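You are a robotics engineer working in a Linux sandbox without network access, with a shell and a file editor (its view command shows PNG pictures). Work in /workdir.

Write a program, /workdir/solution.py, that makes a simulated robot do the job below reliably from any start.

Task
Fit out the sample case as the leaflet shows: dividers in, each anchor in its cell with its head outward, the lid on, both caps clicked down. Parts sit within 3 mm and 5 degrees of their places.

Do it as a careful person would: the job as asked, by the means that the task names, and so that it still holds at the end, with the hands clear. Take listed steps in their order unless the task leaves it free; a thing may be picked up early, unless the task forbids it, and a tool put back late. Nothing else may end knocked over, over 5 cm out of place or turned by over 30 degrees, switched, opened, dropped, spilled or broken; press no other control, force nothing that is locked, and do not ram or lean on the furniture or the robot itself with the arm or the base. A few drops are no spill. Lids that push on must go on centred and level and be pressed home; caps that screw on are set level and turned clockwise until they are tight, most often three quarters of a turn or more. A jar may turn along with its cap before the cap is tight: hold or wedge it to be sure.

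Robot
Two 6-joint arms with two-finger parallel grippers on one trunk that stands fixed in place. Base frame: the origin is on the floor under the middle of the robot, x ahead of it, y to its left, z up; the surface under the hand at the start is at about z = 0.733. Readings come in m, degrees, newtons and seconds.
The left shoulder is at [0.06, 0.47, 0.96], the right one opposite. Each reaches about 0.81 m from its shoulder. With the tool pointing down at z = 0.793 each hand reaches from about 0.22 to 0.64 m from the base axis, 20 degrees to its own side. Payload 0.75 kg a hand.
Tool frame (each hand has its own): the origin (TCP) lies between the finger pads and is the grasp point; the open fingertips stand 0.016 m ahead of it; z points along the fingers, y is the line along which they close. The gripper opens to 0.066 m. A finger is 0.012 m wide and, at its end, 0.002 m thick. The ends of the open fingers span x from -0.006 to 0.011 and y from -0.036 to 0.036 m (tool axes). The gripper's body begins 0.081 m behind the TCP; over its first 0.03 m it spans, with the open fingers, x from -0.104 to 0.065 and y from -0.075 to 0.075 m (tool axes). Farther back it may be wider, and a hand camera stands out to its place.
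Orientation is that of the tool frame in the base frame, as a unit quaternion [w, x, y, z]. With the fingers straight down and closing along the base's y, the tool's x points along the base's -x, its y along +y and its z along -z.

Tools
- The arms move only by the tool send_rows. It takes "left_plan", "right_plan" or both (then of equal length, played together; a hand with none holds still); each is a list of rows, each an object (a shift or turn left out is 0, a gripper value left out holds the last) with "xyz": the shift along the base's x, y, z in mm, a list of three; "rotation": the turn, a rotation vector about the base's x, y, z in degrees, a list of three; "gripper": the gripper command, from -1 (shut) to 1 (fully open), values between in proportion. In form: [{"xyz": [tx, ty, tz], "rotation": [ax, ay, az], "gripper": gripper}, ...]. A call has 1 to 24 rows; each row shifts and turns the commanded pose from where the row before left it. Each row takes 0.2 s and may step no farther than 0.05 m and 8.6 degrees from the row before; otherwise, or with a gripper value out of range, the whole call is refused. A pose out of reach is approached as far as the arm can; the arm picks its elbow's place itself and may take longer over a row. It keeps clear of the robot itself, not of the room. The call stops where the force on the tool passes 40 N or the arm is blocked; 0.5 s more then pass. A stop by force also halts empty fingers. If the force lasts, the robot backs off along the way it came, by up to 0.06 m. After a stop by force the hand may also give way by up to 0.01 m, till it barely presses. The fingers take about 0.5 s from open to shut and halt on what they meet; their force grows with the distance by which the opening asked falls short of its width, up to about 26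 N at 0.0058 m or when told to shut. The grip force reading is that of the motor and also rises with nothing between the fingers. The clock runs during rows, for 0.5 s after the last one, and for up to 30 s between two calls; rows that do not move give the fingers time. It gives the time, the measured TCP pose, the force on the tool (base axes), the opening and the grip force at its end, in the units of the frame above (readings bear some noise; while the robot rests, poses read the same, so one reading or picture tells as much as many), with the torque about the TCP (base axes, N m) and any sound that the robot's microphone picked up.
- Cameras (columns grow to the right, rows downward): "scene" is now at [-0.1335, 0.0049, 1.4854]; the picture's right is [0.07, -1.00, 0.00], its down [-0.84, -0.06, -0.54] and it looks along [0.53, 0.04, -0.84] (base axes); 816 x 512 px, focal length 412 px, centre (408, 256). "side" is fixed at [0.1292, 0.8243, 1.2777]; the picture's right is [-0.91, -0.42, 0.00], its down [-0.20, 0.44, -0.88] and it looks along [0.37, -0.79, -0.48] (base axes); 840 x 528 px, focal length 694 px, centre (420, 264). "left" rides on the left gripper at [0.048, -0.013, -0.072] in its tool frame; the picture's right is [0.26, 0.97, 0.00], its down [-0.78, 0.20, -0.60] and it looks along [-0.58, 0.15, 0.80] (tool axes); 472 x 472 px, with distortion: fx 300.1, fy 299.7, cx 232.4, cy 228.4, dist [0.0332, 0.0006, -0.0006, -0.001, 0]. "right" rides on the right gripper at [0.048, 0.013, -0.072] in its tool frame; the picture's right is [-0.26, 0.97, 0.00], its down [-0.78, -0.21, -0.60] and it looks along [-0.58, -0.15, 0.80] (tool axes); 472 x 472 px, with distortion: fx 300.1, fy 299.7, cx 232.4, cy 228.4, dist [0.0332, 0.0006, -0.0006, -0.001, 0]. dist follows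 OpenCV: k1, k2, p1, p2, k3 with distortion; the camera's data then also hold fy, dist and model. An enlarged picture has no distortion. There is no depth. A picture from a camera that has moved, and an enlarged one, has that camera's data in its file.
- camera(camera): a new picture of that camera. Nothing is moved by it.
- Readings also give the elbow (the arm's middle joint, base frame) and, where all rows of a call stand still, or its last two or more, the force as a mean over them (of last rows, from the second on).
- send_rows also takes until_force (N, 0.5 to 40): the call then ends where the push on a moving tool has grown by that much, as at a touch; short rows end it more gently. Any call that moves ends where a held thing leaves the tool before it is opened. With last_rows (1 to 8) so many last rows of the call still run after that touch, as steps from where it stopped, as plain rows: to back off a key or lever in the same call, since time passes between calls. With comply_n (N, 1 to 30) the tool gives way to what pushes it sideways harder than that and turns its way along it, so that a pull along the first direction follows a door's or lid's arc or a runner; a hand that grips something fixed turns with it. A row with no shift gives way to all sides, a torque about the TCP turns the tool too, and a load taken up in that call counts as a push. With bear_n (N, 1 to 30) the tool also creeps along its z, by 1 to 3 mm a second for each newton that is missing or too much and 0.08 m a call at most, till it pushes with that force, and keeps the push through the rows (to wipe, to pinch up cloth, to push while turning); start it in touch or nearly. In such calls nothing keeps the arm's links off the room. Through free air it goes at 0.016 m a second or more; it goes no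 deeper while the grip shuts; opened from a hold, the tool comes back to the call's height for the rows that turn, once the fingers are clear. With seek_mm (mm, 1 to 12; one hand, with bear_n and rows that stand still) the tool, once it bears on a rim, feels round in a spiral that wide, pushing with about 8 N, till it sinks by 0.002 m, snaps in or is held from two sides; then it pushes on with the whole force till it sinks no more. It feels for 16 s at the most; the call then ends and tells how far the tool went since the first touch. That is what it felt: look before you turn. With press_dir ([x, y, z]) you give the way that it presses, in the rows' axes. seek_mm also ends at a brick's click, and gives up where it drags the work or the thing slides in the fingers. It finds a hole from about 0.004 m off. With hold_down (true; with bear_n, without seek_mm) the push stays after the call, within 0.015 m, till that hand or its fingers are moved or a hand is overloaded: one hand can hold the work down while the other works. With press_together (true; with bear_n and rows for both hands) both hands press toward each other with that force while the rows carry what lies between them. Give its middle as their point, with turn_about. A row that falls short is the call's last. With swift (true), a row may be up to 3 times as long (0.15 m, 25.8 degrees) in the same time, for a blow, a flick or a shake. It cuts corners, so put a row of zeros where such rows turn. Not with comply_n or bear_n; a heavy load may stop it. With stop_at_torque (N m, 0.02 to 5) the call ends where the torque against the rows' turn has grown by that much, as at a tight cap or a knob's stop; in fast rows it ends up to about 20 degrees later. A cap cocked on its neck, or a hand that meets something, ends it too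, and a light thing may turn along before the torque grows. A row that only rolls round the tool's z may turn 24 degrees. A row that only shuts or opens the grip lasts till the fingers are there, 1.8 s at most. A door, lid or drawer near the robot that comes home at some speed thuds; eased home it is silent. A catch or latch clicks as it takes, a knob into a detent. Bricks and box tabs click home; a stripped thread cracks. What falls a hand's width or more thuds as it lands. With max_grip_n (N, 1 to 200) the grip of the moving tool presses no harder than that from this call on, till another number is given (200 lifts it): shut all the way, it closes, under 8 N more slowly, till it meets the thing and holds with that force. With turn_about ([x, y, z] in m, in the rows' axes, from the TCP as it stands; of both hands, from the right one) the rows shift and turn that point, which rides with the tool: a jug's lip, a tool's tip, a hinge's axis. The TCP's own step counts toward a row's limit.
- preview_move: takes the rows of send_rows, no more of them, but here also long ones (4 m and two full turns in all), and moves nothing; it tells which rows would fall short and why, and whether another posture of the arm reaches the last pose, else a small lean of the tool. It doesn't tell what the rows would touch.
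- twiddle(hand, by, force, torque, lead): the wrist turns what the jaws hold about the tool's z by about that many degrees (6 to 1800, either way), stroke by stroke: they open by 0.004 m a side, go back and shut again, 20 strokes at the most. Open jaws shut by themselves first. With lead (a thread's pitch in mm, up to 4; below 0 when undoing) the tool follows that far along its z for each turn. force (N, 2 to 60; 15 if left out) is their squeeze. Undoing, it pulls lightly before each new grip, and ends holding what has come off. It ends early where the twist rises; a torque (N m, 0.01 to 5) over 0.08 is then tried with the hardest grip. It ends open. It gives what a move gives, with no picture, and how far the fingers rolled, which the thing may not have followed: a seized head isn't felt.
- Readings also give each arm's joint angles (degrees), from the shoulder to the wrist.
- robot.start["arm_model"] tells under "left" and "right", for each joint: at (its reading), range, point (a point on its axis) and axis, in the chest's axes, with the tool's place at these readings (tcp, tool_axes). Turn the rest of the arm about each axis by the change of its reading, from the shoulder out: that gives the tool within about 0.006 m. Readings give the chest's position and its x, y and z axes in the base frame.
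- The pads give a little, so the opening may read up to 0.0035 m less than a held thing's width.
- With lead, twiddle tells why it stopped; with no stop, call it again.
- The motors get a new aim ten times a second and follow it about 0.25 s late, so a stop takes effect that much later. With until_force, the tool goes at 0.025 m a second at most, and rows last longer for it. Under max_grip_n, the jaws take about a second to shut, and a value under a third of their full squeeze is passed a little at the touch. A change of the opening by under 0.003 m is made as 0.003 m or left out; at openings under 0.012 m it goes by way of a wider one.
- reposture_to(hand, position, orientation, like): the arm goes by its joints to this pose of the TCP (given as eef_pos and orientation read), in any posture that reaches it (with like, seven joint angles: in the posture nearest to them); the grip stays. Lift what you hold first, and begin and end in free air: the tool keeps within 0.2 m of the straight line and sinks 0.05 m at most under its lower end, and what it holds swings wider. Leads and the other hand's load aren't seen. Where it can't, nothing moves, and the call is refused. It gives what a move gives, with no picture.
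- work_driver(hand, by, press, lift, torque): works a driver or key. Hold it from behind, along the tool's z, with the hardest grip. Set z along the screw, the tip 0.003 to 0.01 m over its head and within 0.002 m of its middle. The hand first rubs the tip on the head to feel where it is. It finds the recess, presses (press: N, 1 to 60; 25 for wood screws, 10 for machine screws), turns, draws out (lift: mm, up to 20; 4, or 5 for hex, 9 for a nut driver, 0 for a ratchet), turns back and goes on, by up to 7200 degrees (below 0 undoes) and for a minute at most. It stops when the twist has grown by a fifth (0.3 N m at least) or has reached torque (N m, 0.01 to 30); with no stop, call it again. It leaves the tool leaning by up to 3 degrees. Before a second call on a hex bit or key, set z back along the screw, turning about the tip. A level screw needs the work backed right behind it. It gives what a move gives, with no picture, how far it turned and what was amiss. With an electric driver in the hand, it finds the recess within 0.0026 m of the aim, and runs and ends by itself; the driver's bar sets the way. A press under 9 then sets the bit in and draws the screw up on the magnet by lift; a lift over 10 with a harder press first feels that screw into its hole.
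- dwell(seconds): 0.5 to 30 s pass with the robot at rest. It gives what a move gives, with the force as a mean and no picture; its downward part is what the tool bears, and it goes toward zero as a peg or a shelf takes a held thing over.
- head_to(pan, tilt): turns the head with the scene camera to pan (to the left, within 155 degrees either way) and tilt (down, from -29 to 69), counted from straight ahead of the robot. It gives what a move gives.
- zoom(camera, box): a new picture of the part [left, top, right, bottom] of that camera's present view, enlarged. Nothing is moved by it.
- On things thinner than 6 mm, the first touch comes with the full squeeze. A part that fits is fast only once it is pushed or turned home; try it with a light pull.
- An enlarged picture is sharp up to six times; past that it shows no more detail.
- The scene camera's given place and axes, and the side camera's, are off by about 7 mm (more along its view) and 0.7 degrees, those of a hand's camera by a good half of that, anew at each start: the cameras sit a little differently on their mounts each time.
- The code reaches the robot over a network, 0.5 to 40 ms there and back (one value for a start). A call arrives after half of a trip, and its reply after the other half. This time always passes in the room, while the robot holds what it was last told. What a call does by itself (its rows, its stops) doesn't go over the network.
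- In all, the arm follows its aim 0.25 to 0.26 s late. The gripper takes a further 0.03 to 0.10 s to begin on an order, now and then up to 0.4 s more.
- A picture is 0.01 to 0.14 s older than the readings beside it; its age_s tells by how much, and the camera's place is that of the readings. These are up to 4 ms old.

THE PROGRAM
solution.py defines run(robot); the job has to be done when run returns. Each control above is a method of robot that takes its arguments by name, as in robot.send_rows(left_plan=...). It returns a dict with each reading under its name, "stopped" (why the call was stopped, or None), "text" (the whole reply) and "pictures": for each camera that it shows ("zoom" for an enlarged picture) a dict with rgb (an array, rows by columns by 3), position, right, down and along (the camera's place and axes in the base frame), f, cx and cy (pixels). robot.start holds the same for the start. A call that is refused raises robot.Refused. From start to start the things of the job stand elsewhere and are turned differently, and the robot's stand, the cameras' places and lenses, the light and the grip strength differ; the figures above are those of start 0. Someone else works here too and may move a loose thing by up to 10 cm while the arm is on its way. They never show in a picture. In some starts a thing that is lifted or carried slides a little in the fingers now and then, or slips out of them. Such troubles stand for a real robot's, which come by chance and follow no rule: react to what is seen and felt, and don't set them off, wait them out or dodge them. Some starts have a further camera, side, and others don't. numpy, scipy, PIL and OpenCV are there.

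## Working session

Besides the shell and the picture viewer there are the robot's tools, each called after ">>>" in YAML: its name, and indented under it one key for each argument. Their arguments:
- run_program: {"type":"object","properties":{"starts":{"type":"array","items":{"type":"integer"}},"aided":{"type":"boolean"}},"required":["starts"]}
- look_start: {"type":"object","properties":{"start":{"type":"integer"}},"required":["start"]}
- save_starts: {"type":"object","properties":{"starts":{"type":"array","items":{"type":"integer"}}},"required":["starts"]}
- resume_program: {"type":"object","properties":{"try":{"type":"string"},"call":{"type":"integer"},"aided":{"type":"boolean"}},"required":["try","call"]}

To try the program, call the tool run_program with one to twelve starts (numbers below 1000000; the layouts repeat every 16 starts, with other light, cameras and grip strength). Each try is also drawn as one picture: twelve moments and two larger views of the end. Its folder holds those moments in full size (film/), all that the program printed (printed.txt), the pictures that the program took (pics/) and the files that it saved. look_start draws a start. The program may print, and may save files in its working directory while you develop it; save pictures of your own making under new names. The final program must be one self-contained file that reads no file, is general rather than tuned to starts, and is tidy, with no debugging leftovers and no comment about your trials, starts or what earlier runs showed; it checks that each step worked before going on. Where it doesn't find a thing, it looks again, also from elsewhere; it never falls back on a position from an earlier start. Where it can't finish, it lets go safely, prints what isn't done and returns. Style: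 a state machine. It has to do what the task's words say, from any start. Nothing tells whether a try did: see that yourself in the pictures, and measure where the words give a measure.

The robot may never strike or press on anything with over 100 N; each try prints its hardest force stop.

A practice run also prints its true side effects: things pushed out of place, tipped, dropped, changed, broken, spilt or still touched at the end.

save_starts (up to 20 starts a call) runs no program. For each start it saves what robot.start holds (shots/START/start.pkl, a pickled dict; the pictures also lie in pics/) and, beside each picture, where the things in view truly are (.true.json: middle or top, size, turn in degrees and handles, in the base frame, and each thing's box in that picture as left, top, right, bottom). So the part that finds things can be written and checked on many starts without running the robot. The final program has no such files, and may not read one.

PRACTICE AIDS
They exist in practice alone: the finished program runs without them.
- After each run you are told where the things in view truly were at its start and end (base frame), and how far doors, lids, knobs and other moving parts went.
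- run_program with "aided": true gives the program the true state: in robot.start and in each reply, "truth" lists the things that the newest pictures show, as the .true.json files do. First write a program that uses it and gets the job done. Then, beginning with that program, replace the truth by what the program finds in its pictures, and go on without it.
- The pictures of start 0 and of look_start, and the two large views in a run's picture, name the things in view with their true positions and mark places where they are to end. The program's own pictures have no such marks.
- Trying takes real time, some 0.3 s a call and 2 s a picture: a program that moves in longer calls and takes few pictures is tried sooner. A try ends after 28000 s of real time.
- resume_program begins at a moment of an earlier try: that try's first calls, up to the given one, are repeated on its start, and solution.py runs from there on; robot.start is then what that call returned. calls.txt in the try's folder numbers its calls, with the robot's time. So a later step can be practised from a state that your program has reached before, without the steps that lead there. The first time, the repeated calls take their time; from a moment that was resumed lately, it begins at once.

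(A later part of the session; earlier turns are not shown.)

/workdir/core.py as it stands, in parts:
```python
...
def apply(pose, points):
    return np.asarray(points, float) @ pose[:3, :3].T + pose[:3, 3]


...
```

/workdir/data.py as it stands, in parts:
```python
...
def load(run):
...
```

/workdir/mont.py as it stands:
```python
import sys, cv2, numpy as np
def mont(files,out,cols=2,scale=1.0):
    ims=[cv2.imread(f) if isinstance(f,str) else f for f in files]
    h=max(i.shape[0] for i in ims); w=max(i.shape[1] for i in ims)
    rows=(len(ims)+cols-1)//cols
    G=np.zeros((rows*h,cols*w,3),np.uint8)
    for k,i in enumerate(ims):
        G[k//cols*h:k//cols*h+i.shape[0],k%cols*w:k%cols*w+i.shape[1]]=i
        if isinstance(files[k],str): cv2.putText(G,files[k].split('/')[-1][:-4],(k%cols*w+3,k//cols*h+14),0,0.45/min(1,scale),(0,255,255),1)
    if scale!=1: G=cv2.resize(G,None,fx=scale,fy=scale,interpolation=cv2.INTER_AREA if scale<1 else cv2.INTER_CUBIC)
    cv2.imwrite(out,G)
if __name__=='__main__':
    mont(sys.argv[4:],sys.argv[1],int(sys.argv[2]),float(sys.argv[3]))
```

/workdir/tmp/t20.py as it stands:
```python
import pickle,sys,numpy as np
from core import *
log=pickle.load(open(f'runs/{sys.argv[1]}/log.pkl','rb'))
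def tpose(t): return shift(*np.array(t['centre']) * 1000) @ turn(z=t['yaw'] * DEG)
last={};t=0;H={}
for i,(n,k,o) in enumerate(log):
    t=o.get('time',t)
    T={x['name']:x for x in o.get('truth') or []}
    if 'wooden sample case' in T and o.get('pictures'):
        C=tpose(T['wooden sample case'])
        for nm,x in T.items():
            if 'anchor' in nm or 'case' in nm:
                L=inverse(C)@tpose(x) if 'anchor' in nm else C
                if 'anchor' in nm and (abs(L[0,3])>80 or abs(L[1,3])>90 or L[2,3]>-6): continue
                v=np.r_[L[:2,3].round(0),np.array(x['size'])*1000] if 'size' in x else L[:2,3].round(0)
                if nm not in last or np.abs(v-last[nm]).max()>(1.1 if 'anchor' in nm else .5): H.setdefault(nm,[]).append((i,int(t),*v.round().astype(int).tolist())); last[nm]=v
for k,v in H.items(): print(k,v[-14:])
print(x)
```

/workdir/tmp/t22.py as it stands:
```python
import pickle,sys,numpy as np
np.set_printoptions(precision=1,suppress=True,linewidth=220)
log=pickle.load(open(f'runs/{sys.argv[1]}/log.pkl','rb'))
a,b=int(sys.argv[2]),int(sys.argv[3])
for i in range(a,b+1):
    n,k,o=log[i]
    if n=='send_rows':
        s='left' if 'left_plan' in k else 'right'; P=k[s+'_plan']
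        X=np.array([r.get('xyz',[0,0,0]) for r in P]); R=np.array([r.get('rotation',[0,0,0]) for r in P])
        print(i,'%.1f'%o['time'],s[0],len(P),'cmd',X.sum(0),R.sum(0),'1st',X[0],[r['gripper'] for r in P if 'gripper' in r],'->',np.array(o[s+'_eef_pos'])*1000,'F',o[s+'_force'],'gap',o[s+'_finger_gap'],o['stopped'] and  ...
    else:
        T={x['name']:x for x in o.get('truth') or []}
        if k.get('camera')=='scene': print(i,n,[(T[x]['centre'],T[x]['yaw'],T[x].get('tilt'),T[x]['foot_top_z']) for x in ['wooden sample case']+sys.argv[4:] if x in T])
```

```bash
cd /workdir && cat > tmp/t23.py <<'E'
import pickle,sys,numpy as np,glob
from scipy.spatial.transform import Rotation as Ro
np.set_printoptions(precision=1,suppress=True,linewidth=220)
for d in sys.argv[1:]:
  log=pickle.load(open(f'runs/{d}/log.pkl','rb')); last=None; print(d)
  def case(i,step):
    while 0<=i<len(log):
        o=log[i][2]
        for t in (o.get('truth') or []) if o.get('pictures') else []:
            if t['name']=='wooden sample case': return np.r_[np.array(t['centre'][:2])*1000,t['yaw']]
        i+=step
    return np.zeros(3)
  for i,(n,k,o) in enumerate(log):
    if n!='send_rows': continue
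    s='left' if 'left_plan' in k else 'right'; P=k[s+'_plan']
    if last and not any('xyz' in r for r in P) and any('gripper' in r for r in P) and o[s+'_finger_gap']>last[s+'_finger_gap']:
        R=Ro.from_quat(np.roll(o[s+'_orientation'],-1)); R0=Ro.from_quat(np.roll(last[s+'_orientation'],-1))
        dp=(np.array(o[s+'_eef_pos'])-last[s+'_eef_pos'])*1000
        print(i,s[0],'gap %4.1f->%4.1f'%(last[s+'_finger_gap']*1e3,o[s+'_finger_gap']*1e3),'tool',R.inv().apply(dp),'dq',np.array(o[s+'_joint angles'])-last[s+'_joint angles'],'F',last[s+'_force'],'case',case(i,1)-case(i,-1))
    last=o
E
./py tmp/t23.py 022_start3 022_start0 022_start7 022_start9 | cut -c1-170
```

```text
022_start3
87 l gap 13.4->30.4 tool [ 0.2 -0.4  0.1] dq [ 0.1  0.   0.   0.  -0.1  0.   0.4] F [2.8, 1.1, 2.7] case [0. 0. 0.]
113 l gap 13.4->30.4 tool [-0.4 -0.8  0.8] dq [ 0.   0.4  0.  -0.5  0.   0.5  0. ] F [-6.1, 7.0, 6.3] case [0. 0. 0.]
135 l gap 19.1->36.1 tool [-0.4 -0.3  1.9] dq [ 0.   0.3  0.   0.   0.  -0.3  0. ] F [-10.1, -0.6, 6.8] case [0. 0. 0.]
205 l gap  8.8->25.7 tool [ 0.8  0.4 -0.1] dq [0.  0.  0.  0.  0.3 0.  0. ] F [-2.9, 4.9, -0.4] case [0. 0. 0.]
291 r gap  2.0->16.1 tool [ 1.7 -1.4 -0. ] dq [ 0.   0.   0.   0.1 -0.3 -0.6  0. ] F [-5.9, -12.1, -0.9] case [ 0. -1.  0.]
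329 r gap  2.0->16.1 tool [ 0.1 -0.3  0.1] dq [0.  0.  0.  0.  0.1 0.  0. ] F [-0.1, -2.8, 3.9] case [0. 0. 0.]
364 r gap  2.2->16.3 tool [ 0.9  0.8 -0.3] dq [ 0.   0.   0.   0.  -0.1 -0.2  0. ] F [6.1, 10.3, 6.9] case [0. 0. 0.]
400 r gap  2.2->16.1 tool [ 0.9  1.1 -0.3] dq [ 0.   0.   0.   0.  -0.1 -0.3  0. ] F [-3.3, -5.9, 4.7] case [0. 0. 0.]
435 r gap  2.2->16.3 tool [ 0.2  0.2 -0. ] dq [ 0.   0.   0.   0.   0.  -0.1 -0.1] F [-9.4, -11.5, 3.4] case [0. 0. 0.]
519 l gap 13.4->15.4 tool [ 0.6 -0.  -0.6] dq [ 0.  -0.1  0.   0.   0.1  0.   0. ] F [2.3, -3.9, -6.0] case [0. 0. 0.]
547 l gap 13.2->16.3 tool [-0.2 -0.3 -0.7] dq [ 0.  -0.1  0.   0.1 -0.1  0.1  0. ] F [8.1, -12.2, -4.9] case [0. 0. 0.]
591 l gap 13.4->14.7 tool [ 1.3  0.  -0.3] dq [ 0.   0.   0.   0.   0.3 -0.2 -0.1] F [-3.1, 4.1, -0.8] case [0. 0. 0.]
630 l gap 13.4->13.9 tool [ 0.5 -0.3 -0.1] dq [ 0.   0.   0.   0.   0.  -0.1 -0.1] F [1.5, -2.9, -6.7] case [0. 0. 0.]
631 l gap 13.9->16.7 tool [ 2.4 -0.9 -2.1] dq [ 0.  -0.1  0.  -0.5  0.1  0.1  0. ] F [0.7, -2.4, -6.0] case [0. 0. 0.]
662 l gap 13.4->16.3 tool [-0.7  0.6 -2.1] dq [ 0.  -0.1  0.  -0.1 -0.3  0.   0. ] F [0.4, 1.0, -6.2] case [0. 0. 0.]
708 l gap 13.4->16.5 tool [ 2.2  0.1 -1.5] dq [ 0.1 -0.2  0.   0.   0.4 -0.2 -0.3] F [5.4, -4.1, -6.4] case [1. 0. 0.]
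740 l gap 13.2->16.5 tool [ 0.1  0.3 -0.2] dq [ 0.   0.   0.   0.   0.1  0.  -0.1] F [-6.8, 10.8, 1.8] case [-3.  3.  0.]
778 l gap 13.4->13.9 tool [ 0.  -0.1  0.2] dq [ 0.   0.   0.   0.   0.  -0.1  0.3] F [6.2, -8.4, -6.2] case [0. 0. 0.]
779 l gap 13.9->16.7 tool [ 0.1 -0.2 -0.2] dq [-0.1  0.   0.   0.1  0.   0.   0.1] F [8.2, -13.5, -5.8] case [0. 0. 0.]
829 l gap 13.6->16.5 tool [ 0.8 -0.  -1.2] dq [ 0.1  0.   0.  -0.3 -0.1  0.3 -0.1] F [-6.8, 15.0, 1.5] case [0. 0. 0.]
859 l gap 13.4->16.5 tool [-0.9 -0.1  0.4] dq [ 0.   0.   0.   0.1  0.4 -0.4 -0.4] F [0.2, -2.1, 3.2] case [0. 0. 0.]
1375 r gap 11.7->29.7 tool [4.3 2.2 0.2] dq [-0.3 -0.2  0.   0.1 -0.4  0.1  0.2] F [1.0, 5.1, 2.3] case [ 7. -1. -2.]
1428 r gap 18.9->33.0 tool [ 0.2 -0.1  0. ] dq [ 0.   0.   0.   0.   0.1  0.1 -0.1] F [-1.2, -1.8, -1.2] case [0. 0. 0.]
022_start0
84 l gap 13.3->30.3 tool [ 1.  -0.1  0.8] dq [ 0.   0.2  0.  -0.1  0.2 -0.3  0. ] F [-7.3, 1.1, 6.8] case [0. 0. 0.]
111 l gap 13.3->30.3 tool [-0.   0.3  1.7] dq [ 0.   0.2  0.   0.  -0.1 -0.3  0. ] F [-6.1, 0.1, 7.2] case [0. 0. 0.]
134 l gap 13.3->30.3 tool [0.4 0.1 0. ] dq [ 0.   0.   0.   0.  -0.1  0.   0.2] F [-2.3, 1.5, 4.1] case [0. 0. 0.]
168 l gap 13.3->30.3 tool [ 0.1 -0.   0.4] dq [ 0.   0.   0.   0.   0.   0.  -0.1] F [1.6, -0.4, 4.5] case [0. 0. 0.]
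196 r gap 19.0->36.0 tool [-1.  -0.2  2.6] dq [ 0.1  0.3  0.   0.2  0.4 -0.6 -0.4] F [0.3, -1.8, 10.7] case [0. 0. 0.]
255 l gap  7.8->25.8 tool [0.1 0.2 0. ] dq [ 0.   0.   0.   0.  -0.1  0.   0. ] F [-1.3, 1.5, -0.5] case [0. 1. 0.]
314 r gap  2.0->16.0 tool [ 0.5 -0.6  1.5] dq [ 0.   0.2  0.   0.   0.  -0.3  0. ] F [-8.9, -15.3, 6.1] case [0. 0. 0.]
352 r gap  2.0->16.0 tool [ 2.3  0.5 -0.3] dq [ 0.2  0.   0.   0.  -0.2 -0.6  0.3] F [-5.9, -13.3, 4.3] case [0. 0. 0.]
408 r gap  2.0->16.0 tool [ 0.8  0.5 -0.1] dq [ 0.   0.   0.  -0.1  0.  -0.3  0. ] F [1.2, 2.9, -1.4] case [-1.  0.  0.]
459 r gap  2.0->16.3 tool [0.4 0.2 0.8] dq [ 0.   0.1  0.   0.1  0.1 -0.3  0. ] F [-3.2, -3.5, 4.8] case [0. 0. 0.]
503 r gap  2.0->16.3 tool [ 1.   0.3 -0. ] dq [ 0.   0.   0.   0.   0.1 -0.2  0. ] F [-7.6, -10.5, 3.9] case [0. 0. 0.]
552 l gap 13.3->13.9 tool [-0.  -0.1  0. ] dq [0. 0. 0. 0. 0. 0. 0.] F [8.9, -9.6, -4.3] case [1. 0. 0.]
553 l gap 13.9->16.7 tool [ 0.1  0.2 -0.3] dq [ 0.   0.   0.   0.  -0.1  0.   0. ] F [6.7, -6.6, -4.9] case [1. 0. 0.]
587 l gap 13.3->14.6 tool [-0.2 -0.1 -0.8] dq [ 0.  -0.1  0.   0.  -0.1  0.1  0.2] F [9.5, -12.1, -6.2] case [0. 0. 0.]
634 l gap 13.6->16.7 tool [ 0.6 -0.1 -3.7] dq [ 0.   0.   0.  -0.6 -0.1  0.7  0.1] F [1.2, -0.7, -3.5] case [0. 0. 0.]
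662 l gap 13.3->15.3 tool [-1.3  0.7 -1.7] dq [ 0.   0.1  0.  -0.6  0.1  0.5 -0.1] F [-2.8, 4.0, 0.3] case [1. 0. 0.]
697 l gap 13.3->13.9 tool [ 1.2  0.3 -0.4] dq [ 0.   0.   0.  -0.1  0.3 -0.1 -0.4] F [0.1, 0.3, -7.8] case [-1.  0.  0.]
698 l gap 13.9->17.0 tool [ 1.3 -1.6 -2.3] dq [ 0.  -0.3  0.   0.   0.  -0.3 -0.1] F [1.1, -1.3, -6.7] case [-1.  0.  0.]
740 l gap 13.3->15.0 tool [ 0.2  0.2 -0.7] dq [ 0.   0.   0.  -0.2  0.1  0.2  0.1] F [-10.7, 14.4, 1.7] case [0. 0. 0.]
776 l gap 13.3->16.3 tool [ 0.  -0.1 -0.1] dq [0. 0. 0. 0. 0. 0. 0.] F [7.4, -10.3, -5.7] case [0. 0. 0.]
812 l gap 13.3->15.0 tool [-0.2 -0.1 -0.2] dq [ 0.   0.   0.   0.   0.   0.1 -0.1] F [7.5, -13.8, -5.8] case [0. 0. 0.]
865 l gap 13.3->13.9 tool [ 0.5 -0.3 -0. ] dq [0.  0.  0.  0.  0.  0.2 0. ] F [-0.3, -1.9, 1.5] case [0. 0. 0.]
866 l gap 13.9->16.7 tool [-0.2 -0.5  1.3] dq [ 0.   0.   0.   0.3  0.2 -0.5 -0.1] F [-1.7, 3.2, 1.2] case [0. 0. 0.]
897 l gap 13.3->14.6 tool [-0.  -0.4 -0.1] dq [0.  0.  0.  0.  0.1 0.  0. ] F [-1.0, 1.3, -0.3] case [0. 0. 0.]
1338 r gap 11.6->29.6 tool [1.3 1.3 0. ] dq [ 0.   0.   0.   0.  -0.4  0.3  0.1] F [2.2, 5.8, -6.2] case [0. 0. 0.]
1364 l gap 19.0->36.0 tool [0.1 0.1 0.3] dq [0.  0.1 0.  0.  0.1 0.  0. ] F [-7.6, 1.9, 5.8] case [0. 0. 0.]
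1411 l gap 19.0->33.0 tool [0. 0. 0.] dq [0. 0. 0. 0. 0. 0. 0.] F [-2.0, 2.4, 1.5] case [0. 0. 0.]
022_start7
81 l gap 13.2->30.2 tool [-0.3  0.4  1.5] dq [ 0.   0.3  0.  -0.1  0.  -0.2  0. ] F [-7.7, 5.0, 7.9] case [0. 0. 0.]
105 l gap 13.2->30.2 tool [2.1 1.2 0.1] dq [ 0.   0.   0.   0.   0.  -0.7  0.1] F [-8.6, 6.8, 5.6] case [0. 0. 0.]
127 l gap 13.2->30.2 tool [-1.9  1.   0.9] dq [ 0.   0.2  0.   0.   0.7 -0.6 -1. ] F [-8.6, -0.3, 5.0] case [0. 0. 0.]
145 l gap 19.0->36.0 tool [ 0.3  0.1 -0.1] dq [0. 0. 0. 0. 0. 0. 0.] F [-6.3, -1.1, 3.0] case [0. 0. 0.]
167 r gap 19.0->36.0 tool [-0.4 -0.3  0.2] dq [ 0.2  0.   0.   0.  -0.4  0.   0.6] F [3.6, 1.4, 5.3] case [0. 0. 0.]
222 r gap  7.6->25.6 tool [ 0.4 -0.3 -0. ] dq [ 0.   0.   0.   0.  -0.3 -0.1  0. ] F [-5.3, -7.3, 2.3] case [0. 0. 0.]
272 r gap  1.8->15.8 tool [-1.9  2.   2.9] dq [ 0.   0.3  0.  -0.1  0.1  0.5  0. ] F [1.1, 1.1, 4.0] case [0. 0. 0.]
311 r gap  1.8->15.8 tool [-0.5  0.3  2.4] dq [ 0.   0.2  0.   0.  -0.2  0.   0.4] F [-1.0, -0.5, 5.9] case [0. 0. 0.]
353 r gap  1.8->15.8 tool [ 0.1 -0.1  0. ] dq [0.  0.  0.  0.  0.1 0.  0. ] F [1.0, 1.4, -1.0] case [0. 0. 0.]
390 r gap  1.8->15.8 tool [ 0.4 -0.3  1.3] dq [ 0.   0.1  0.   0.3  0.1 -0.4  0.1] F [-0.8, -0.9, 4.0] case [0. 0. 0.]
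434 r gap  1.8->15.8 tool [-0.6 -0.1  1.2] dq [ 0.   0.2  0.   0.   0.  -0.1 -0.2] F [-7.7, -9.9, 5.0] case [0. 0. 0.]
480 l gap 13.2->16.2 tool [-2.1  1.  -0.4] dq [-0.1  0.   0.   0.  -0.1 -0.5  0. ] F [-3.5, 8.1, 1.1] case [-1.  0.  0.]
512 l gap 13.2->18.5 tool [ 0.2 -0.6 -0.8] dq [-0.1 -0.2  0.   0.1  0.1 -0.2  0.1] F [7.4, -13.4, -4.9] case [ -57.  460. -116.]
513 l gap 18.5->18.6 tool [-0.1 -0.  -0.1] dq [ 0.1  0.   0.   0.  -0.1  0.1  0.1] F [-2.9, 7.5, -1.6] case [ -57.  460. -116.]
022_start9
84 l gap 13.4->30.4 tool [-1.2  0.9  1.2] dq [ 0.   0.1  0.   0.   0.  -0.6  0. ] F [-9.8, 2.0, 6.7] case [0. 0. 0.]
108 r gap 19.0->36.0 tool [-1.5  0.5  1.7] dq [ 0.  -0.1  0.   0.5  0.  -0.3  0. ] F [7.2, 2.4, 6.4] case [0. 0. 0.]
162 r gap  7.7->25.7 tool [ 0.4 -0.5 -0. ] dq [ 0.   0.   0.   0.  -0.3  0.   0.2] F [-3.2, -5.8, -0.5] case [-1.  0.  0.]
216 r gap  1.9->16.0 tool [ 0.7 -1.4  0.7] dq [ 0.   0.4  0.  -0.7  0.2  0.2  0. ] F [-9.2, -15.5, 4.0] case [0. 0. 0.]
293 r gap  2.0->16.0 tool [1.3 1.1 1.2] dq [ 0.   0.1  0.   0.   0.  -0.5  0.2] F [-4.1, -8.9, 5.3] case [0. 0. 0.]
330 r gap  1.9->16.0 tool [-0.4 -0.1  0.8] dq [ 0.   0.1  0.   0.  -0.1  0.1  0. ] F [-0.5, -0.5, 3.1] case [0. 0. 0.]
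376 r gap  2.0->16.0 tool [-0.5 -0.6 -1.9] dq [ 0.   0.   0.  -0.2  0.   0.6  0. ] F [9.9, 15.1, -2.4] case [0. 0. 0.]
421 r gap  2.2->16.2 tool [ 0.9  0.5 -0.2] dq [ 0.   0.   0.  -0.2  0.1  0.  -0.3] F [-10.3, -11.9, 3.6] case [0. 0. 0.]
472 l gap 13.3->13.8 tool [ 0.5 -0.2  0. ] dq [ 0.   0.   0.   0.  -0.1 -0.1  0.3] F [-10.3, 12.5, 2.2] case [1. 0. 0.]
473 l gap 13.8->16.8 tool [ 1.6  0.  -0.2] dq [ 0.   0.   0.   0.   0.2 -0.4  0. ] F [-7.8, 10.1, 1.4] case [1. 0. 0.]
500 l gap 13.3->16.2 tool [ 1.1 -0.2 -0.1] dq [ 0.   0.   0.   0.   0.1 -0.2  0. ] F [-9.8, 11.0, 1.8] case [0. 0. 0.]
534 l gap 13.4->16.5 tool [ 0.1  0.4 -1.1] dq [ 0.  -0.2  0.   0.2 -0.1 -0.3  0. ] F [8.9, -11.8, -6.4] case [0. 0. 0.]
560 l gap 13.4->13.9 tool [ 0.5 -0.7  1.3] dq [ 0.   0.1  0.   0.  -0.1  0.   0.2] F [1.5, -0.4, 2.2] case [0. 0. 0.]
561 l gap 13.9->16.5 tool [-0.2  0.3 -0.2] dq [0. 0. 0. 0. 0. 0. 0.] F [0.5, -1.4, 1.4] case [0. 0. 0.]
596 l gap 13.4->13.9 tool [-0.5  0.2 -0.4] dq [ 0.   0.   0.  -0.1  0.   0.   0. ] F [-2.4, 4.9, -2.1] case [0. 0. 0.]
597 l gap 13.9->16.8 tool [-0.1  0.3 -0.2] dq [0. 0. 0. 0. 0. 0. 0.] F [-2.7, 5.1, -1.7] case [0. 0. 0.]
```

```bash
cd /workdir && ./py tmp/t22.py 022_start7 500 522 "gold hook anchor" | cut -c1-250; sed -n '/^ 50[6-9]/,/^ 522/p' runs/022_start7/printed.txt | cut -c1-200 | head -24; ls runs/022_start7 | grep "o05" ; ls runs/022_start7/film
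```

```text
501 zoom [([0.352, 0.033, 0.76], 94.0, 0, [0.735, 0.785]), ([0.321, -0.025, 0.794], -93.0, 85, [0.778, 0.811])]
504 zoom [([0.352, 0.033, 0.76], 94.0, 0, [0.735, 0.785]), ([0.321, -0.025, 0.794], -93.0, 85, [0.778, 0.81])]
506 650.0 l 9 cmd [  6.7  -2.6 -30. ] [-1.1  1.4  0.2] 1st [ 3.8 -0.9  0.7] [] -> [322.1  -8.3 770.7] F [-6.5, 11.3, 2.2] gap 0.0132 None
507 651.4 l 4 cmd [0.1 0.4 9.4] [-0.6 -0.3  0. ] 1st [-0.4  0.1  9.8] [] -> [322.4  -8.2 770.6] F [2.8, -7.0, -4.7] gap 0.0132 None
508 652.7 l 4 cmd [ 0.3  0.3 -0.2] [-0.  -0.   0.6] 1st [ 0.1 -0.1  0.2] [] -> [322.6  -7.9 770.3] F [7.4, -13.4, -4.9] gap 0.0132 None
510 zoom [([0.352, 0.033, 0.76], 94.0, 0, [0.735, 0.785]), ([0.321, -0.026, 0.761], -111.0, 85, [0.744, 0.778])]
512 657.0 l 9 cmd [0 0 0] [0 0 0] 1st [0 0 0] [-0.7393939393939394, -0.6454545454545455, -0.5515151515151515] -> [323.2  -8.  771.1] F [-2.9, 7.5, -1.6] gap 0.0185 stopped in row 8 (left hand): the force on the tool passed i
513 662.7 l 2 cmd [0 0 0] [0 0 0] 1st [0 0 0] [-0.28787878787878785] -> [323.2  -7.9 771.2] F [-3.2, 7.0, 0.6] gap 0.0186 None
514 664.9 l 8 cmd [ 1.9 -1.9 44.2] [-0.8 -0.7  0.5] 1st [ 0.9 -1.5  9.3] [] -> [320.4  -2.1 791.6] F [1.9, -3.5, -13.4] gap 0.0199 None
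515 670.5 l 24 cmd [-14.7 270.6 117. ] [  4.   -2.5 -84.2] 1st [-0.2  0.6 10. ] [1.0] -> [309.3 255.8 931.7] F [6.9, -8.0, -6.5] gap 0.0217 None
516 675.9 l 24 cmd [-12.8 260.6 105.7] [  3.6   5.9 -81.7] 1st [-1.  19.   7.4] [] -> [ 296.8  513.6 1044.3] F [-5.9, -2.3, -4.1] gap 0.0659 None
517 zoom [([0.295, 0.493, 0.831], -22.0, 33, [0.731, 0.931]), ([0.255, 0.543, 0.815], -140.0, 70, [0.782, 0.848])]
518 zoom [([0.295, 0.493, 0.831], -22.0, 33, [0.731, 0.931]), ([0.255, 0.543, 0.815], -140.0, 70, [0.782, 0.848])]
519 zoom [([0.295, 0.493, 0.831], -22.0, 33, [0.731, 0.931]), ([0.255, 0.543, 0.815], -140.0, 70, [0.782, 0.848])]
520 zoom [([0.295, 0.493, 0.831], -22.0, 33, [0.731, 0.931]), ([0.255, 0.543, 0.815], -140.0, 70, [0.782, 0.848])]
521 zoom [([0.295, 0.493, 0.831], -22.0, 33, [0.731, 0.931]), ([0.255, 0.543, 0.815], -140.0, 70, [0.782, 0.848])]
522 zoom [([0.295, 0.493, 0.831], -22.0, 33, [0.731, 0.931]), ([0.255, 0.543, 0.815], -140.0, 70, [0.782, 0.848])]
 506  650   go [319.  -2.  36.] miss [-0.9 -0.8  0.7  0.2  0.  -0.2]
 507  651   go [319.  -2.  36.] miss [-0.5 -0.7  0.7  0.1  0.1 -0.2]
 508  653   go [319.  -2.  36.] miss [-0.3 -0.4  0.4  0.1  0.1  0.1]
 511  653 look l gold hook anchor 0.89 0.94 0.91 0.79 0.86 0.70 dh [ 0.2 -0.3  0.4  0.  -0.1 -0. ] grip [ 0.1  0.6 -0.6  1.7  0.2 -0.3]
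 512  657    STOPPED stopped in row 8 (left hand): the force on the tool passed its limit at 40 N (the readings are from after the stop); the commanded pose is now the measured one
Setback: the left arm stopped: stopped in row 8 (left hand): the force on the tool passed its limit at 40 N (the readings are from after the stop); the commanded pose is now the measured one.
 513  663   gap 23.5 -> 18.6 0.0
 514  665   go [320.  -2.  72.] miss [ -3.4   5.5 -14.8   1.8   0.9  -0.2]
 516  676   go [290. 520. 300.] miss [ 1.8 -5.   7.4  1.1  1.5 -0.1]
Setback: the case is not in sight.
Setback: the case is not in sight.
Setback: the case is not in sight.
Setback: the case is not in sight.
Setback: the case is not in sight.
Setback: the case is not in sight.
Setback: the case is not in sight.
Setback: the case is not in sight.
Setback: the case is not in sight.
Setback: the case is not in sight.
Setback: the case is not in sight.
Setback: the case is not in sight.
Setback: the case is not in sight.
Setback: the case is not in sight.
Setback: the case is not in sight.
o0502.jpg
o0505.jpg
o0511.jpg
00_0s.png
01_31s.png
02_75s.png
03_101s.png
04_148s.png
05_192s.png
06_269s.png
07_335s.png
08_464s.png
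09_580s.png
10_773s.png
11_855s.png
```

```bash
cd /workdir && grep -n "Setback" runs/022_start9/printed.txt | head -3; awk '/SEAT silver eye/{f=1} f' runs/022_start9/printed.txt | head -70 | cut -c1-170
```

```text
437:Setback: the left hand does not come to rest at the silver eye anchor.
445:Setback: the case is not in sight.
446:Setback: the case is not in sight.
 602  744 SEAT silver eye anchor left [-17.   0.]
 603  748   go [280.  44.  82.] miss [ 0.1 -0.5  0.2  0.1  0.1 -0. ]
 605  756   go [522. 279.  56.] miss [ 0.8 -1.9  1.6  0.2 -0.3  0.1]
 607  756 look l silver eye anchor 0.83 0.90 0.00 0.76 0.83 0.00 dh [ 0.2  0.2 -0.1  0.4 -0.2  0. ]
 608  759   go [522. 279.  24.] miss [-0.7 -0.   0.3  0.4  0.3  0.2]
 610  759 look l silver eye anchor 0.59 0.92 0.00 0.67 0.80 0.00 dh [ 0.1  0.5 -0.7  0.2  0.3 -0.3]
 611  761   gap 0 -> 13.3 26.0
 612  763   go [522. 280.  48.] miss [ 0.2  0.4 -2.   0.2  0.2 -0.4]
 613  764   go [522. 280.  94.] miss [ 0.  -0.  -1.3  0.1  0.2 -0. ]
 615  773   go [440. -16.  71.] miss [-1.   0.   1.1 -0.   0.1 -0.2]
 618  773 look l silver eye anchor 0.95 0.94 0.95 0.77 0.82 0.78 dh [ 0.2 -0.7  0.2 -0.6  0.5  0.2] grip [-0.2  0.1 -0.2  0.   0.1  0.2]
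 621  773 look l silver eye anchor 0.95 0.94 0.96 0.78 0.82 0.81 dh [ 0. -0. -0. -0.  0.  0.] grip [-0.1  0.1 -0.2 -0.1  0.1  0.2]
 622  780   go [440. -16.  36.] miss [ 0.4  0.1  2.   0.2 -0.1 -0.3]
 623  782   go [440. -16.  36.] miss [ 0.4  0.1  2.   0.1  0.  -0.2]
 624  783   go [440. -16.  36.] miss [ 0.5 -0.1  2.   0.1  0.1  0.2]
 625  784   go [440. -16.  36.] miss [ 0.5 -0.1  2.1  0.1  0.1  0.2]
 628  784 look l silver eye anchor 0.90 0.95 0.95 1.00 1.00 0.62 dh [-0.3 -0.1  0.2 -0.1 -0.1 -0.1] grip [-0.1  0.1 -0.5 -0.6  0.3  0.4]
 629  788   go [441. -17.  35.] miss [ 0.1 -0.4  2.4  0.1 -0.   0. ]
 630  790   go [441. -17.  35.] miss [ 0.2 -0.5  2.  -0.1  0.2  0.1]
 631  791   go [441. -17.  35.] miss [ 0.2 -0.5  2.  -0.1  0.   0. ]
 632  792   go [441. -17.  35.] miss [ 0.2 -0.5  2.  -0.1  0.   0. ]
 635  792 look l silver eye anchor 0.88 0.95 0.95 0.97 0.92 0.64 dh [-0.1 -0.1  0.6  0.1 -0.1  0.1] grip [-0.2  0.2 -0.3 -0.6  0.4  0.2]
 636  796   go [441. -16.  35.] miss [ 0.3 -0.8  2.3 -0.1  0.   0.4]
 637  798   go [441. -16.  35.] miss [ 0.1 -0.8  2.4 -0.2  0.2 -0. ]
 638  799   go [441. -16.  35.] miss [ 0.1 -0.8  2.4 -0.2  0.2 -0. ]
 639  800   go [441. -16.  35.] miss [ 0.2 -0.8  2.4 -0.2  0.2 -0. ]
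 642  800 look l silver eye anchor 0.90 0.95 0.95 0.99 0.92 0.56 dh [-0.1 -0.1  0.   0.1 -0.2  0. ] grip [-0.1  0.2 -0.4 -0.6  0.4  0.2]
 643  804   go [441. -17.  35.] miss [ 0.  -0.8  2.4 -0.  -0.  -0. ]
 644  805   go [441. -17.  35.] miss [ 0.2 -0.8  2.6 -0.3 -0.1  0.1]
 645  807   go [441. -17.  35.] miss [ 0.1 -0.8  2.7 -0.2 -0.1  0. ]
 646  808   go [441. -17.  35.] miss [ 0.1 -0.9  2.7 -0.2 -0.1  0. ]
 649  808 look l silver eye anchor 0.83 0.95 0.95 0.99 0.90 0.64 dh [-0.  -0.  -0.1 -0.1  0.1 -0.1] grip [-0.   0.2 -0.5 -0.7  0.4  0.2]
 650  812   go [441. -17.  35.] miss [ 0.1 -0.8  2.5 -0.3 -0.1  0.1]
 651  813   go [441. -17.  35.] miss [ 0.1 -0.8  2.4 -0.1  0.  -0. ]
 652  815   go [441. -17.  35.] miss [ 0.2 -0.9  2.5 -0.2 -0.1 -0.2]
 653  816   go [441. -17.  35.] miss [ 0.3 -1.   2.4 -0.2 -0.   0.1]
 656  816 look l silver eye anchor 0.89 0.95 0.96 0.97 0.88 0.67 dh [-0.1 -0.1  0.1  0.2 -0.1  0.1] grip [-0.1  0.2 -0.4 -0.7  0.4  0.2]
 657  820   go [441. -17.  35.] miss [-0.  -1.   2.8  0.  -0.1  0.3]
 658  821   go [441. -17.  35.] miss [-0.  -1.1  2.8 -0.3 -0.1 -0.2]
 659  822   go [441. -17.  35.] miss [ 0.1 -1.2  2.8 -0.1 -0.1 -0.2]
 660  824   go [441. -17.  35.] miss [ 0.2 -1.2  2.8 -0.2 -0.1 -0.1]
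 663  824 look l silver eye anchor 0.82 0.95 0.95 0.97 0.92 0.61 dh [-0.  -0.  -0.3 -0.1  0.  -0.1] grip [-0.1  0.2 -0.5 -0.7  0.4  0.2]
 664  827   go [442. -18.  35.] miss [-0.1 -1.1  2.6 -0.3 -0.1  0. ]
 665  828   go [442. -18.  35.] miss [-0.  -1.5  2.3 -0.   0.1 -0. ]
 666  830   go [442. -18.  35.] miss [-0.  -1.5  2.4 -0.2 -0.1  0.2]
 667  831   go [442. -18.  35.] miss [ 0.1 -1.6  2.5 -0.5 -0.1  0.1]
Setback: the left hand does not come to rest at the silver eye anchor.
 668  832 X release 3 [ 1.7 -0.2  9.1] gap 13.3 13.3 0.1 hand [ 0.1 -0.   0.  -0.  -0.  -0. ]
 669  833   gap 16.5 -> 13.3 0.1
 670  835   go [442. -19.  68.] miss [ -4.2   7.3 -30.    1.8   1.1  -0. ]
 671  841   gap 18.4 -> 13.4 0.1
 672  843   go [438. -11.  73.] miss [ -3.4   6.  -29.1   1.6   0.9  -0.3]
 673  848    SOUND heard: thud, thud
 674  849   go [290. 520. 300.] miss [ -0.2   1.7 -11.1   0.5  -0.8  -0.2]
Setback: the case is not in sight.
Setback: the case is not in sight.
Setback: the case is not in sight.
Setback: the case is not in sight.
Setback: the case is not in sight.
Setback: the case is not in sight.
Setback: the case is not in sight.
Setback: the case is not in sight.
Setback: the case is not in sight.
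Setback: the case is not in sight.
Setback: the case is not in sight.
Setback: the case is not in sight.
Setback: the case is not in sight.
Setback: the case is not in sight.
Setback: the case is not in sight.
Setback: the case is not in sight.
```

```bash
cd /workdir && cat > tmp/t24.py <<'E'
import re,sys,glob,numpy as np
for d in sorted(glob.glob('runs/%s*'%sys.argv[1])):
    last=None;name=None;out=[]
    for l in open(d+'/printed.txt'):
        m=re.match(r'\s*(\d+)\s+(\d+) look (\w) ([a-z ]+\d?) .*grip \[(.*)\]',l)
        if 'gap 0 ->' in l: last=np.zeros(6)
        if m:
            g=np.array(m[5].split(),float)
            if last is not None and np.any(np.abs(g-last)>[2,2,2.5,4,3,4]): out.append(f'{m[1]} {m[4]} {(g-last).round(1)}')
            last=g
    print(d,*out,sep='\n   ')
E
./py tmp/t24.py 02; grep -n "Setback" runs/022_start3/printed.txt runs/022_start2/printed.txt| cut -c1-150; cat runs/022_start3/calls.txt | sed -n '1374,1378p' | cut -c1-300; ./py - <<'E'
import pickle
log=pickle.load(open('/workdir/runs/022_start3/log.pkl','rb'))
print(log[1375][2]['text'][:600]); print([k for k in log[1456][2]]); print(log[1456][2].get('heard'))
E
```

```text
runs/020_start1
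runs/020_start3
   124 second cap [-0.2  0.5 -1.4 -0.3 -4.3 -0. ]
runs/020_start5
runs/020_start6
   83 first cap [ 1.2 -0.  -1.7  0.5 -5.3  0. ]
runs/022_start0
   1390 first cap [ 1.1 -1.8 -1.8  0.5 -4.7  0. ]
   1403 first cap [-0.4  0.1 -0.3  0.  -3.2  0.1]
runs/022_start2
runs/022_start3
   133 second cap [ 0.6 -0.7 -2.3 -0.5 -5.8  0. ]
   249 cross divider [ 0.9 -0.3  0.9 -0.1  4.   0.5]
   681 silver eye anchor [ 1.1 -2.1 -0.1  0.4 -0.1  0.3]
   1407 first cap [ 1.3  0.  -2.5  0.2 -6.6  0.1]
   1416 first cap [-1.3 -0.4  2.6  0.2  5.4  0.1]
runs/022_start5
   214 cross divider [-4.  -0.3  0.6 -0.6 -0.1 -0. ]
   222 cross divider [ 2.1  0.1 -0.7  0.4  0.1 -0.1]
   606 silver eye anchor [-0.6  1.6  0.2  0.1 -3.1 -0.1]
runs/022_start7
   125 silver dome anchor [ 0.  -0.1  4.  -0.2  0.1  0.2]
   165 second cap [ 0.6 -0.1 -1.2  0.6 -4.4 -0. ]
   330 long divider 2 [-0.  -0.3  2.8  0.  -2.2  0.3]
   410 long divider 4 [-0.4  0.5  2.1 -0.9 -3.8  0.3]
runs/022_start9
runs/022_start3/printed.txt:285:Setback: the gold eye anchor is not where it was.
runs/022_start3/printed.txt:292:Setback: the gold eye anchor is not where it was.
runs/022_start3/printed.txt:945:Setback: the right arm stopped: stopped in row 4 (right hand): the force on the tool passed its limit at 40 N (the rea
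runs/022_start2/printed.txt:575:Setback: the silver countersunk anchor is not where it was.
1374 1946.2 s zoom
1375 1950.5 s send_rows
1376 1952.5 s send_rows
1377 1952.5 s zoom
1378 1952.5 s zoom
time: 1950.5
left_eef_pos: [0.2913, 0.5207, 1.0358]
left_orientation: [0.024, 0.57, 0.821, 0.028]
left_force: [1.6, 0.1, 0.9]
left_mean force: [0.84, 0.71, 1.11]
left_wrist_torque: [-0.08, 0.14, -0.04]
left_finger_gap: 0.0658
left_finger_force: 0.1
left_joint angles: [-12.2, -25.8, 0.0, 119.8, -0.3, 81.8, -81.8]
left_elbow: [-0.015, 0.454, 1.256]
right_eef_pos: [0.3514, 0.0276, 0.8008]
right_orientation: [0.008, 0.975, -0.01, 0.222]
right_force: [-1.1, -4.7, 0.0]
right_mean force: [-1.12, -4.27, 0.06]
right_wrist_torque: [0.12, 0.08, -0.01]
right_finger_gap: 0.0297
right_finger_force: 0.0
righ
['stopped', 'text', 'time', 'left_eef_pos', 'left_orientation', 'left_force', 'left_wrist_torque', 'left_finger_gap', 'left_finger_force', 'left_joint angles', 'left_elbow', 'right_eef_pos', 'right_orientation', 'right_force', 'right_wrist_torque', 'right_finger_gap', 'right_finger_force', 'right_joint angles', 'right_elbow', "right joints allow a turn about the tool's z of", 'chest position', 'chest axes', 'head pan, tilt', 'heard', 'truth', 'pictures', 'wall', 'tag']
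snap
```

```bash
cd /workdir && for r in 020_start3 022_start3 022_start0 022_start2 022_start5; do ./py tmp/t20.py $r >/dev/null; sed 's/v\[-14:\]/[x[:4] for x in v]/' tmp/t20.py > tmp/t20b.py; ./py tmp/t20b.py $r | grep wooden | cut -c1-900; done; ./py tmp/t22.py 022_start3 736 743 "silver hook anchor" | cut -c1-220; grep "X release" runs/022_start*/printed.txt | cut -c1-130 | awk '{print}' | head -5
```

```text
wooden sample case [(0, 0, 529, -36), (150, 207, 517, -26), (152, 209, 497, -19), (154, 212, 478, -15), (156, 214, 457, -11), (158, 216, 436, -7), (160, 218, 418, -1), (162, 221, 401, 7), (164, 223, 384, 14), (166, 225, 367, 20), (168, 227, 348, 25), (170, 229, 346, 25), (179, 243, 365, -50)]
wooden sample case [(0, 0, 529, -36), (183, 245, 515, -28), (185, 247, 495, -21), (187, 249, 479, -16), (189, 252, 460, -11), (191, 254, 442, -6), (193, 256, 424, 0), (195, 258, 406, 6), (197, 260, 390, 13), (199, 263, 373, 19), (201, 265, 356, 25), (203, 267, 355, 26), (293, 355, 355, 25), (710, 882, 356, 25), (742, 925, 353, 28), (1377, 1952, 360, 27)]
wooden sample case [(0, 0, 490, -68), (233, 322, 479, -57), (235, 324, 464, -45), (237, 327, 451, -36), (239, 329, 435, -27), (241, 331, 419, -16), (243, 333, 404, -6), (245, 335, 392, 4), (247, 337, 380, 14), (249, 339, 367, 26), (251, 341, 352, 36), (257, 347, 352, 37), (307, 413, 352, 38), (311, 417, 352, 37), (349, 467, 352, 38), (410, 532, 351, 38), (500, 636, 352, 38), (556, 710, 353, 38), (584, 744, 352, 38), (664, 848, 353, 38), (701, 896, 352, 38)]
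wooden sample case [(0, 0, 572, -122), (181, 264, 560, -117), (183, 266, 533, -93), (185, 268, 516, -80), (187, 270, 498, -62), (191, 275, 496, -53), (216, 301, 490, -53), (218, 303, 474, -39), (220, 306, 452, -22), (222, 307, 446, -16), (224, 310, 429, -7), (226, 312, 421, 1), (228, 314, 401, 13), (230, 316, 397, 17), (232, 318, 378, 30), (234, 320, 371, 35), (236, 322, 360, 42), (276, 364, 360, 43), (321, 423, 360, 44), (359, 465, 360, 43), (526, 684, 359, 44), (593, 777, 358, 45), (856, 1139, 353, 46), (863, 1155, 357, 46)]
wooden sample case [(0, 0, 495, 10), (163, 223, 486, 16), (165, 225, 470, 21), (167, 227, 454, 22), (169, 229, 433, 22), (171, 231, 420, 24), (173, 233, 407, 28), (175, 235, 390, 34), (177, 237, 376, 35), (179, 239, 361, 38), (181, 241, 347, 40), (183, 243, 343, 41), (187, 248, 344, 41), (220, 283, 343, 40), (224, 286, 344, 40), (228, 290, 343, 40), (310, 384, 343, 39), (410, 491, 342, 37), (457, 558, 343, 37)]
736 919.0 l 4 cmd [-3.9 -3.3  0.2] [-0.1 -0.3 -1. ] 1st [-0.7 -3.2  7.5] [] -> [386.9 -27.5 776.7] F [-6.8, 10.8, 1.8] gap 0.0132 None
738 zoom [([0.356, 0.025, 0.762], -91.0, 0, [0.737, 0.787]), ([0.391, -0.032, 0.762], -103.0, 85, [0.745, 0.778])]
740 923.8 l 9 cmd [0 0 0] [0 0 0] 1st [0 0 0] [-0.7393939393939394, -0.6454545454545455, -0.5515151515151515] -> [386.6 -27.6 776.9] F [-5.5, 8.4, 3.1] gap 0.0165 None
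741 925.7 l 7 cmd [ 3.1 -0.2 45.1] [-1.  -0.6  0.6] 1st [ 2.7  0.3 15.4] [] -> [386.3 -27.3 804.9] F [-0.2, 0.6, -6.1] gap 0.0139 None
743 zoom [([0.353, 0.028, 0.762], -91.0, 0, [0.737, 0.787]), ([0.391, -0.028, 0.754], -160.0, 85, [0.735, 0.773])]
runs/022_start0/printed.txt: 553  708 X release 2 [-0.5  0.5 10.4] gap 13.3 16.7 0.0 hand [-0.1 -0.1  0.3  0.2  0.  -0.2]
runs/022_start0/printed.txt: 587  748 X release 3 [-0.2 -0.7  6.2] gap 13.3 14.6 0.0 hand [ 0.1  0.1  0.8  0.  -0.   0.2]
runs/022_start0/printed.txt: 634  809 X release 0 [-0.2  0.5 10.2] gap 13.6 16.7 0.1 hand [-0.2 -1.1  3.6  0.1 -0.1  0. ]
runs/022_start0/printed.txt: 662  847 X release 1 [0.  0.1 8.6] gap 13.3 15.3 0.0 hand [ 0.5 -1.5  1.6 -0.   0.  -0. ]
runs/022_start0/printed.txt: 698  894 X release 2 [ 0.  -0.2 11.9] gap 13.3 17.0 0.0 hand [ 1.  -2.8  2.6 -0.8 -0.1 -0.2]
```

```bash
cd /workdir && ./py mont.py tmp/a.jpg 1 0.8 runs/022_start3/o1374.jpg runs/022_start3/o1379.jpg
```

```text
(no output)
```

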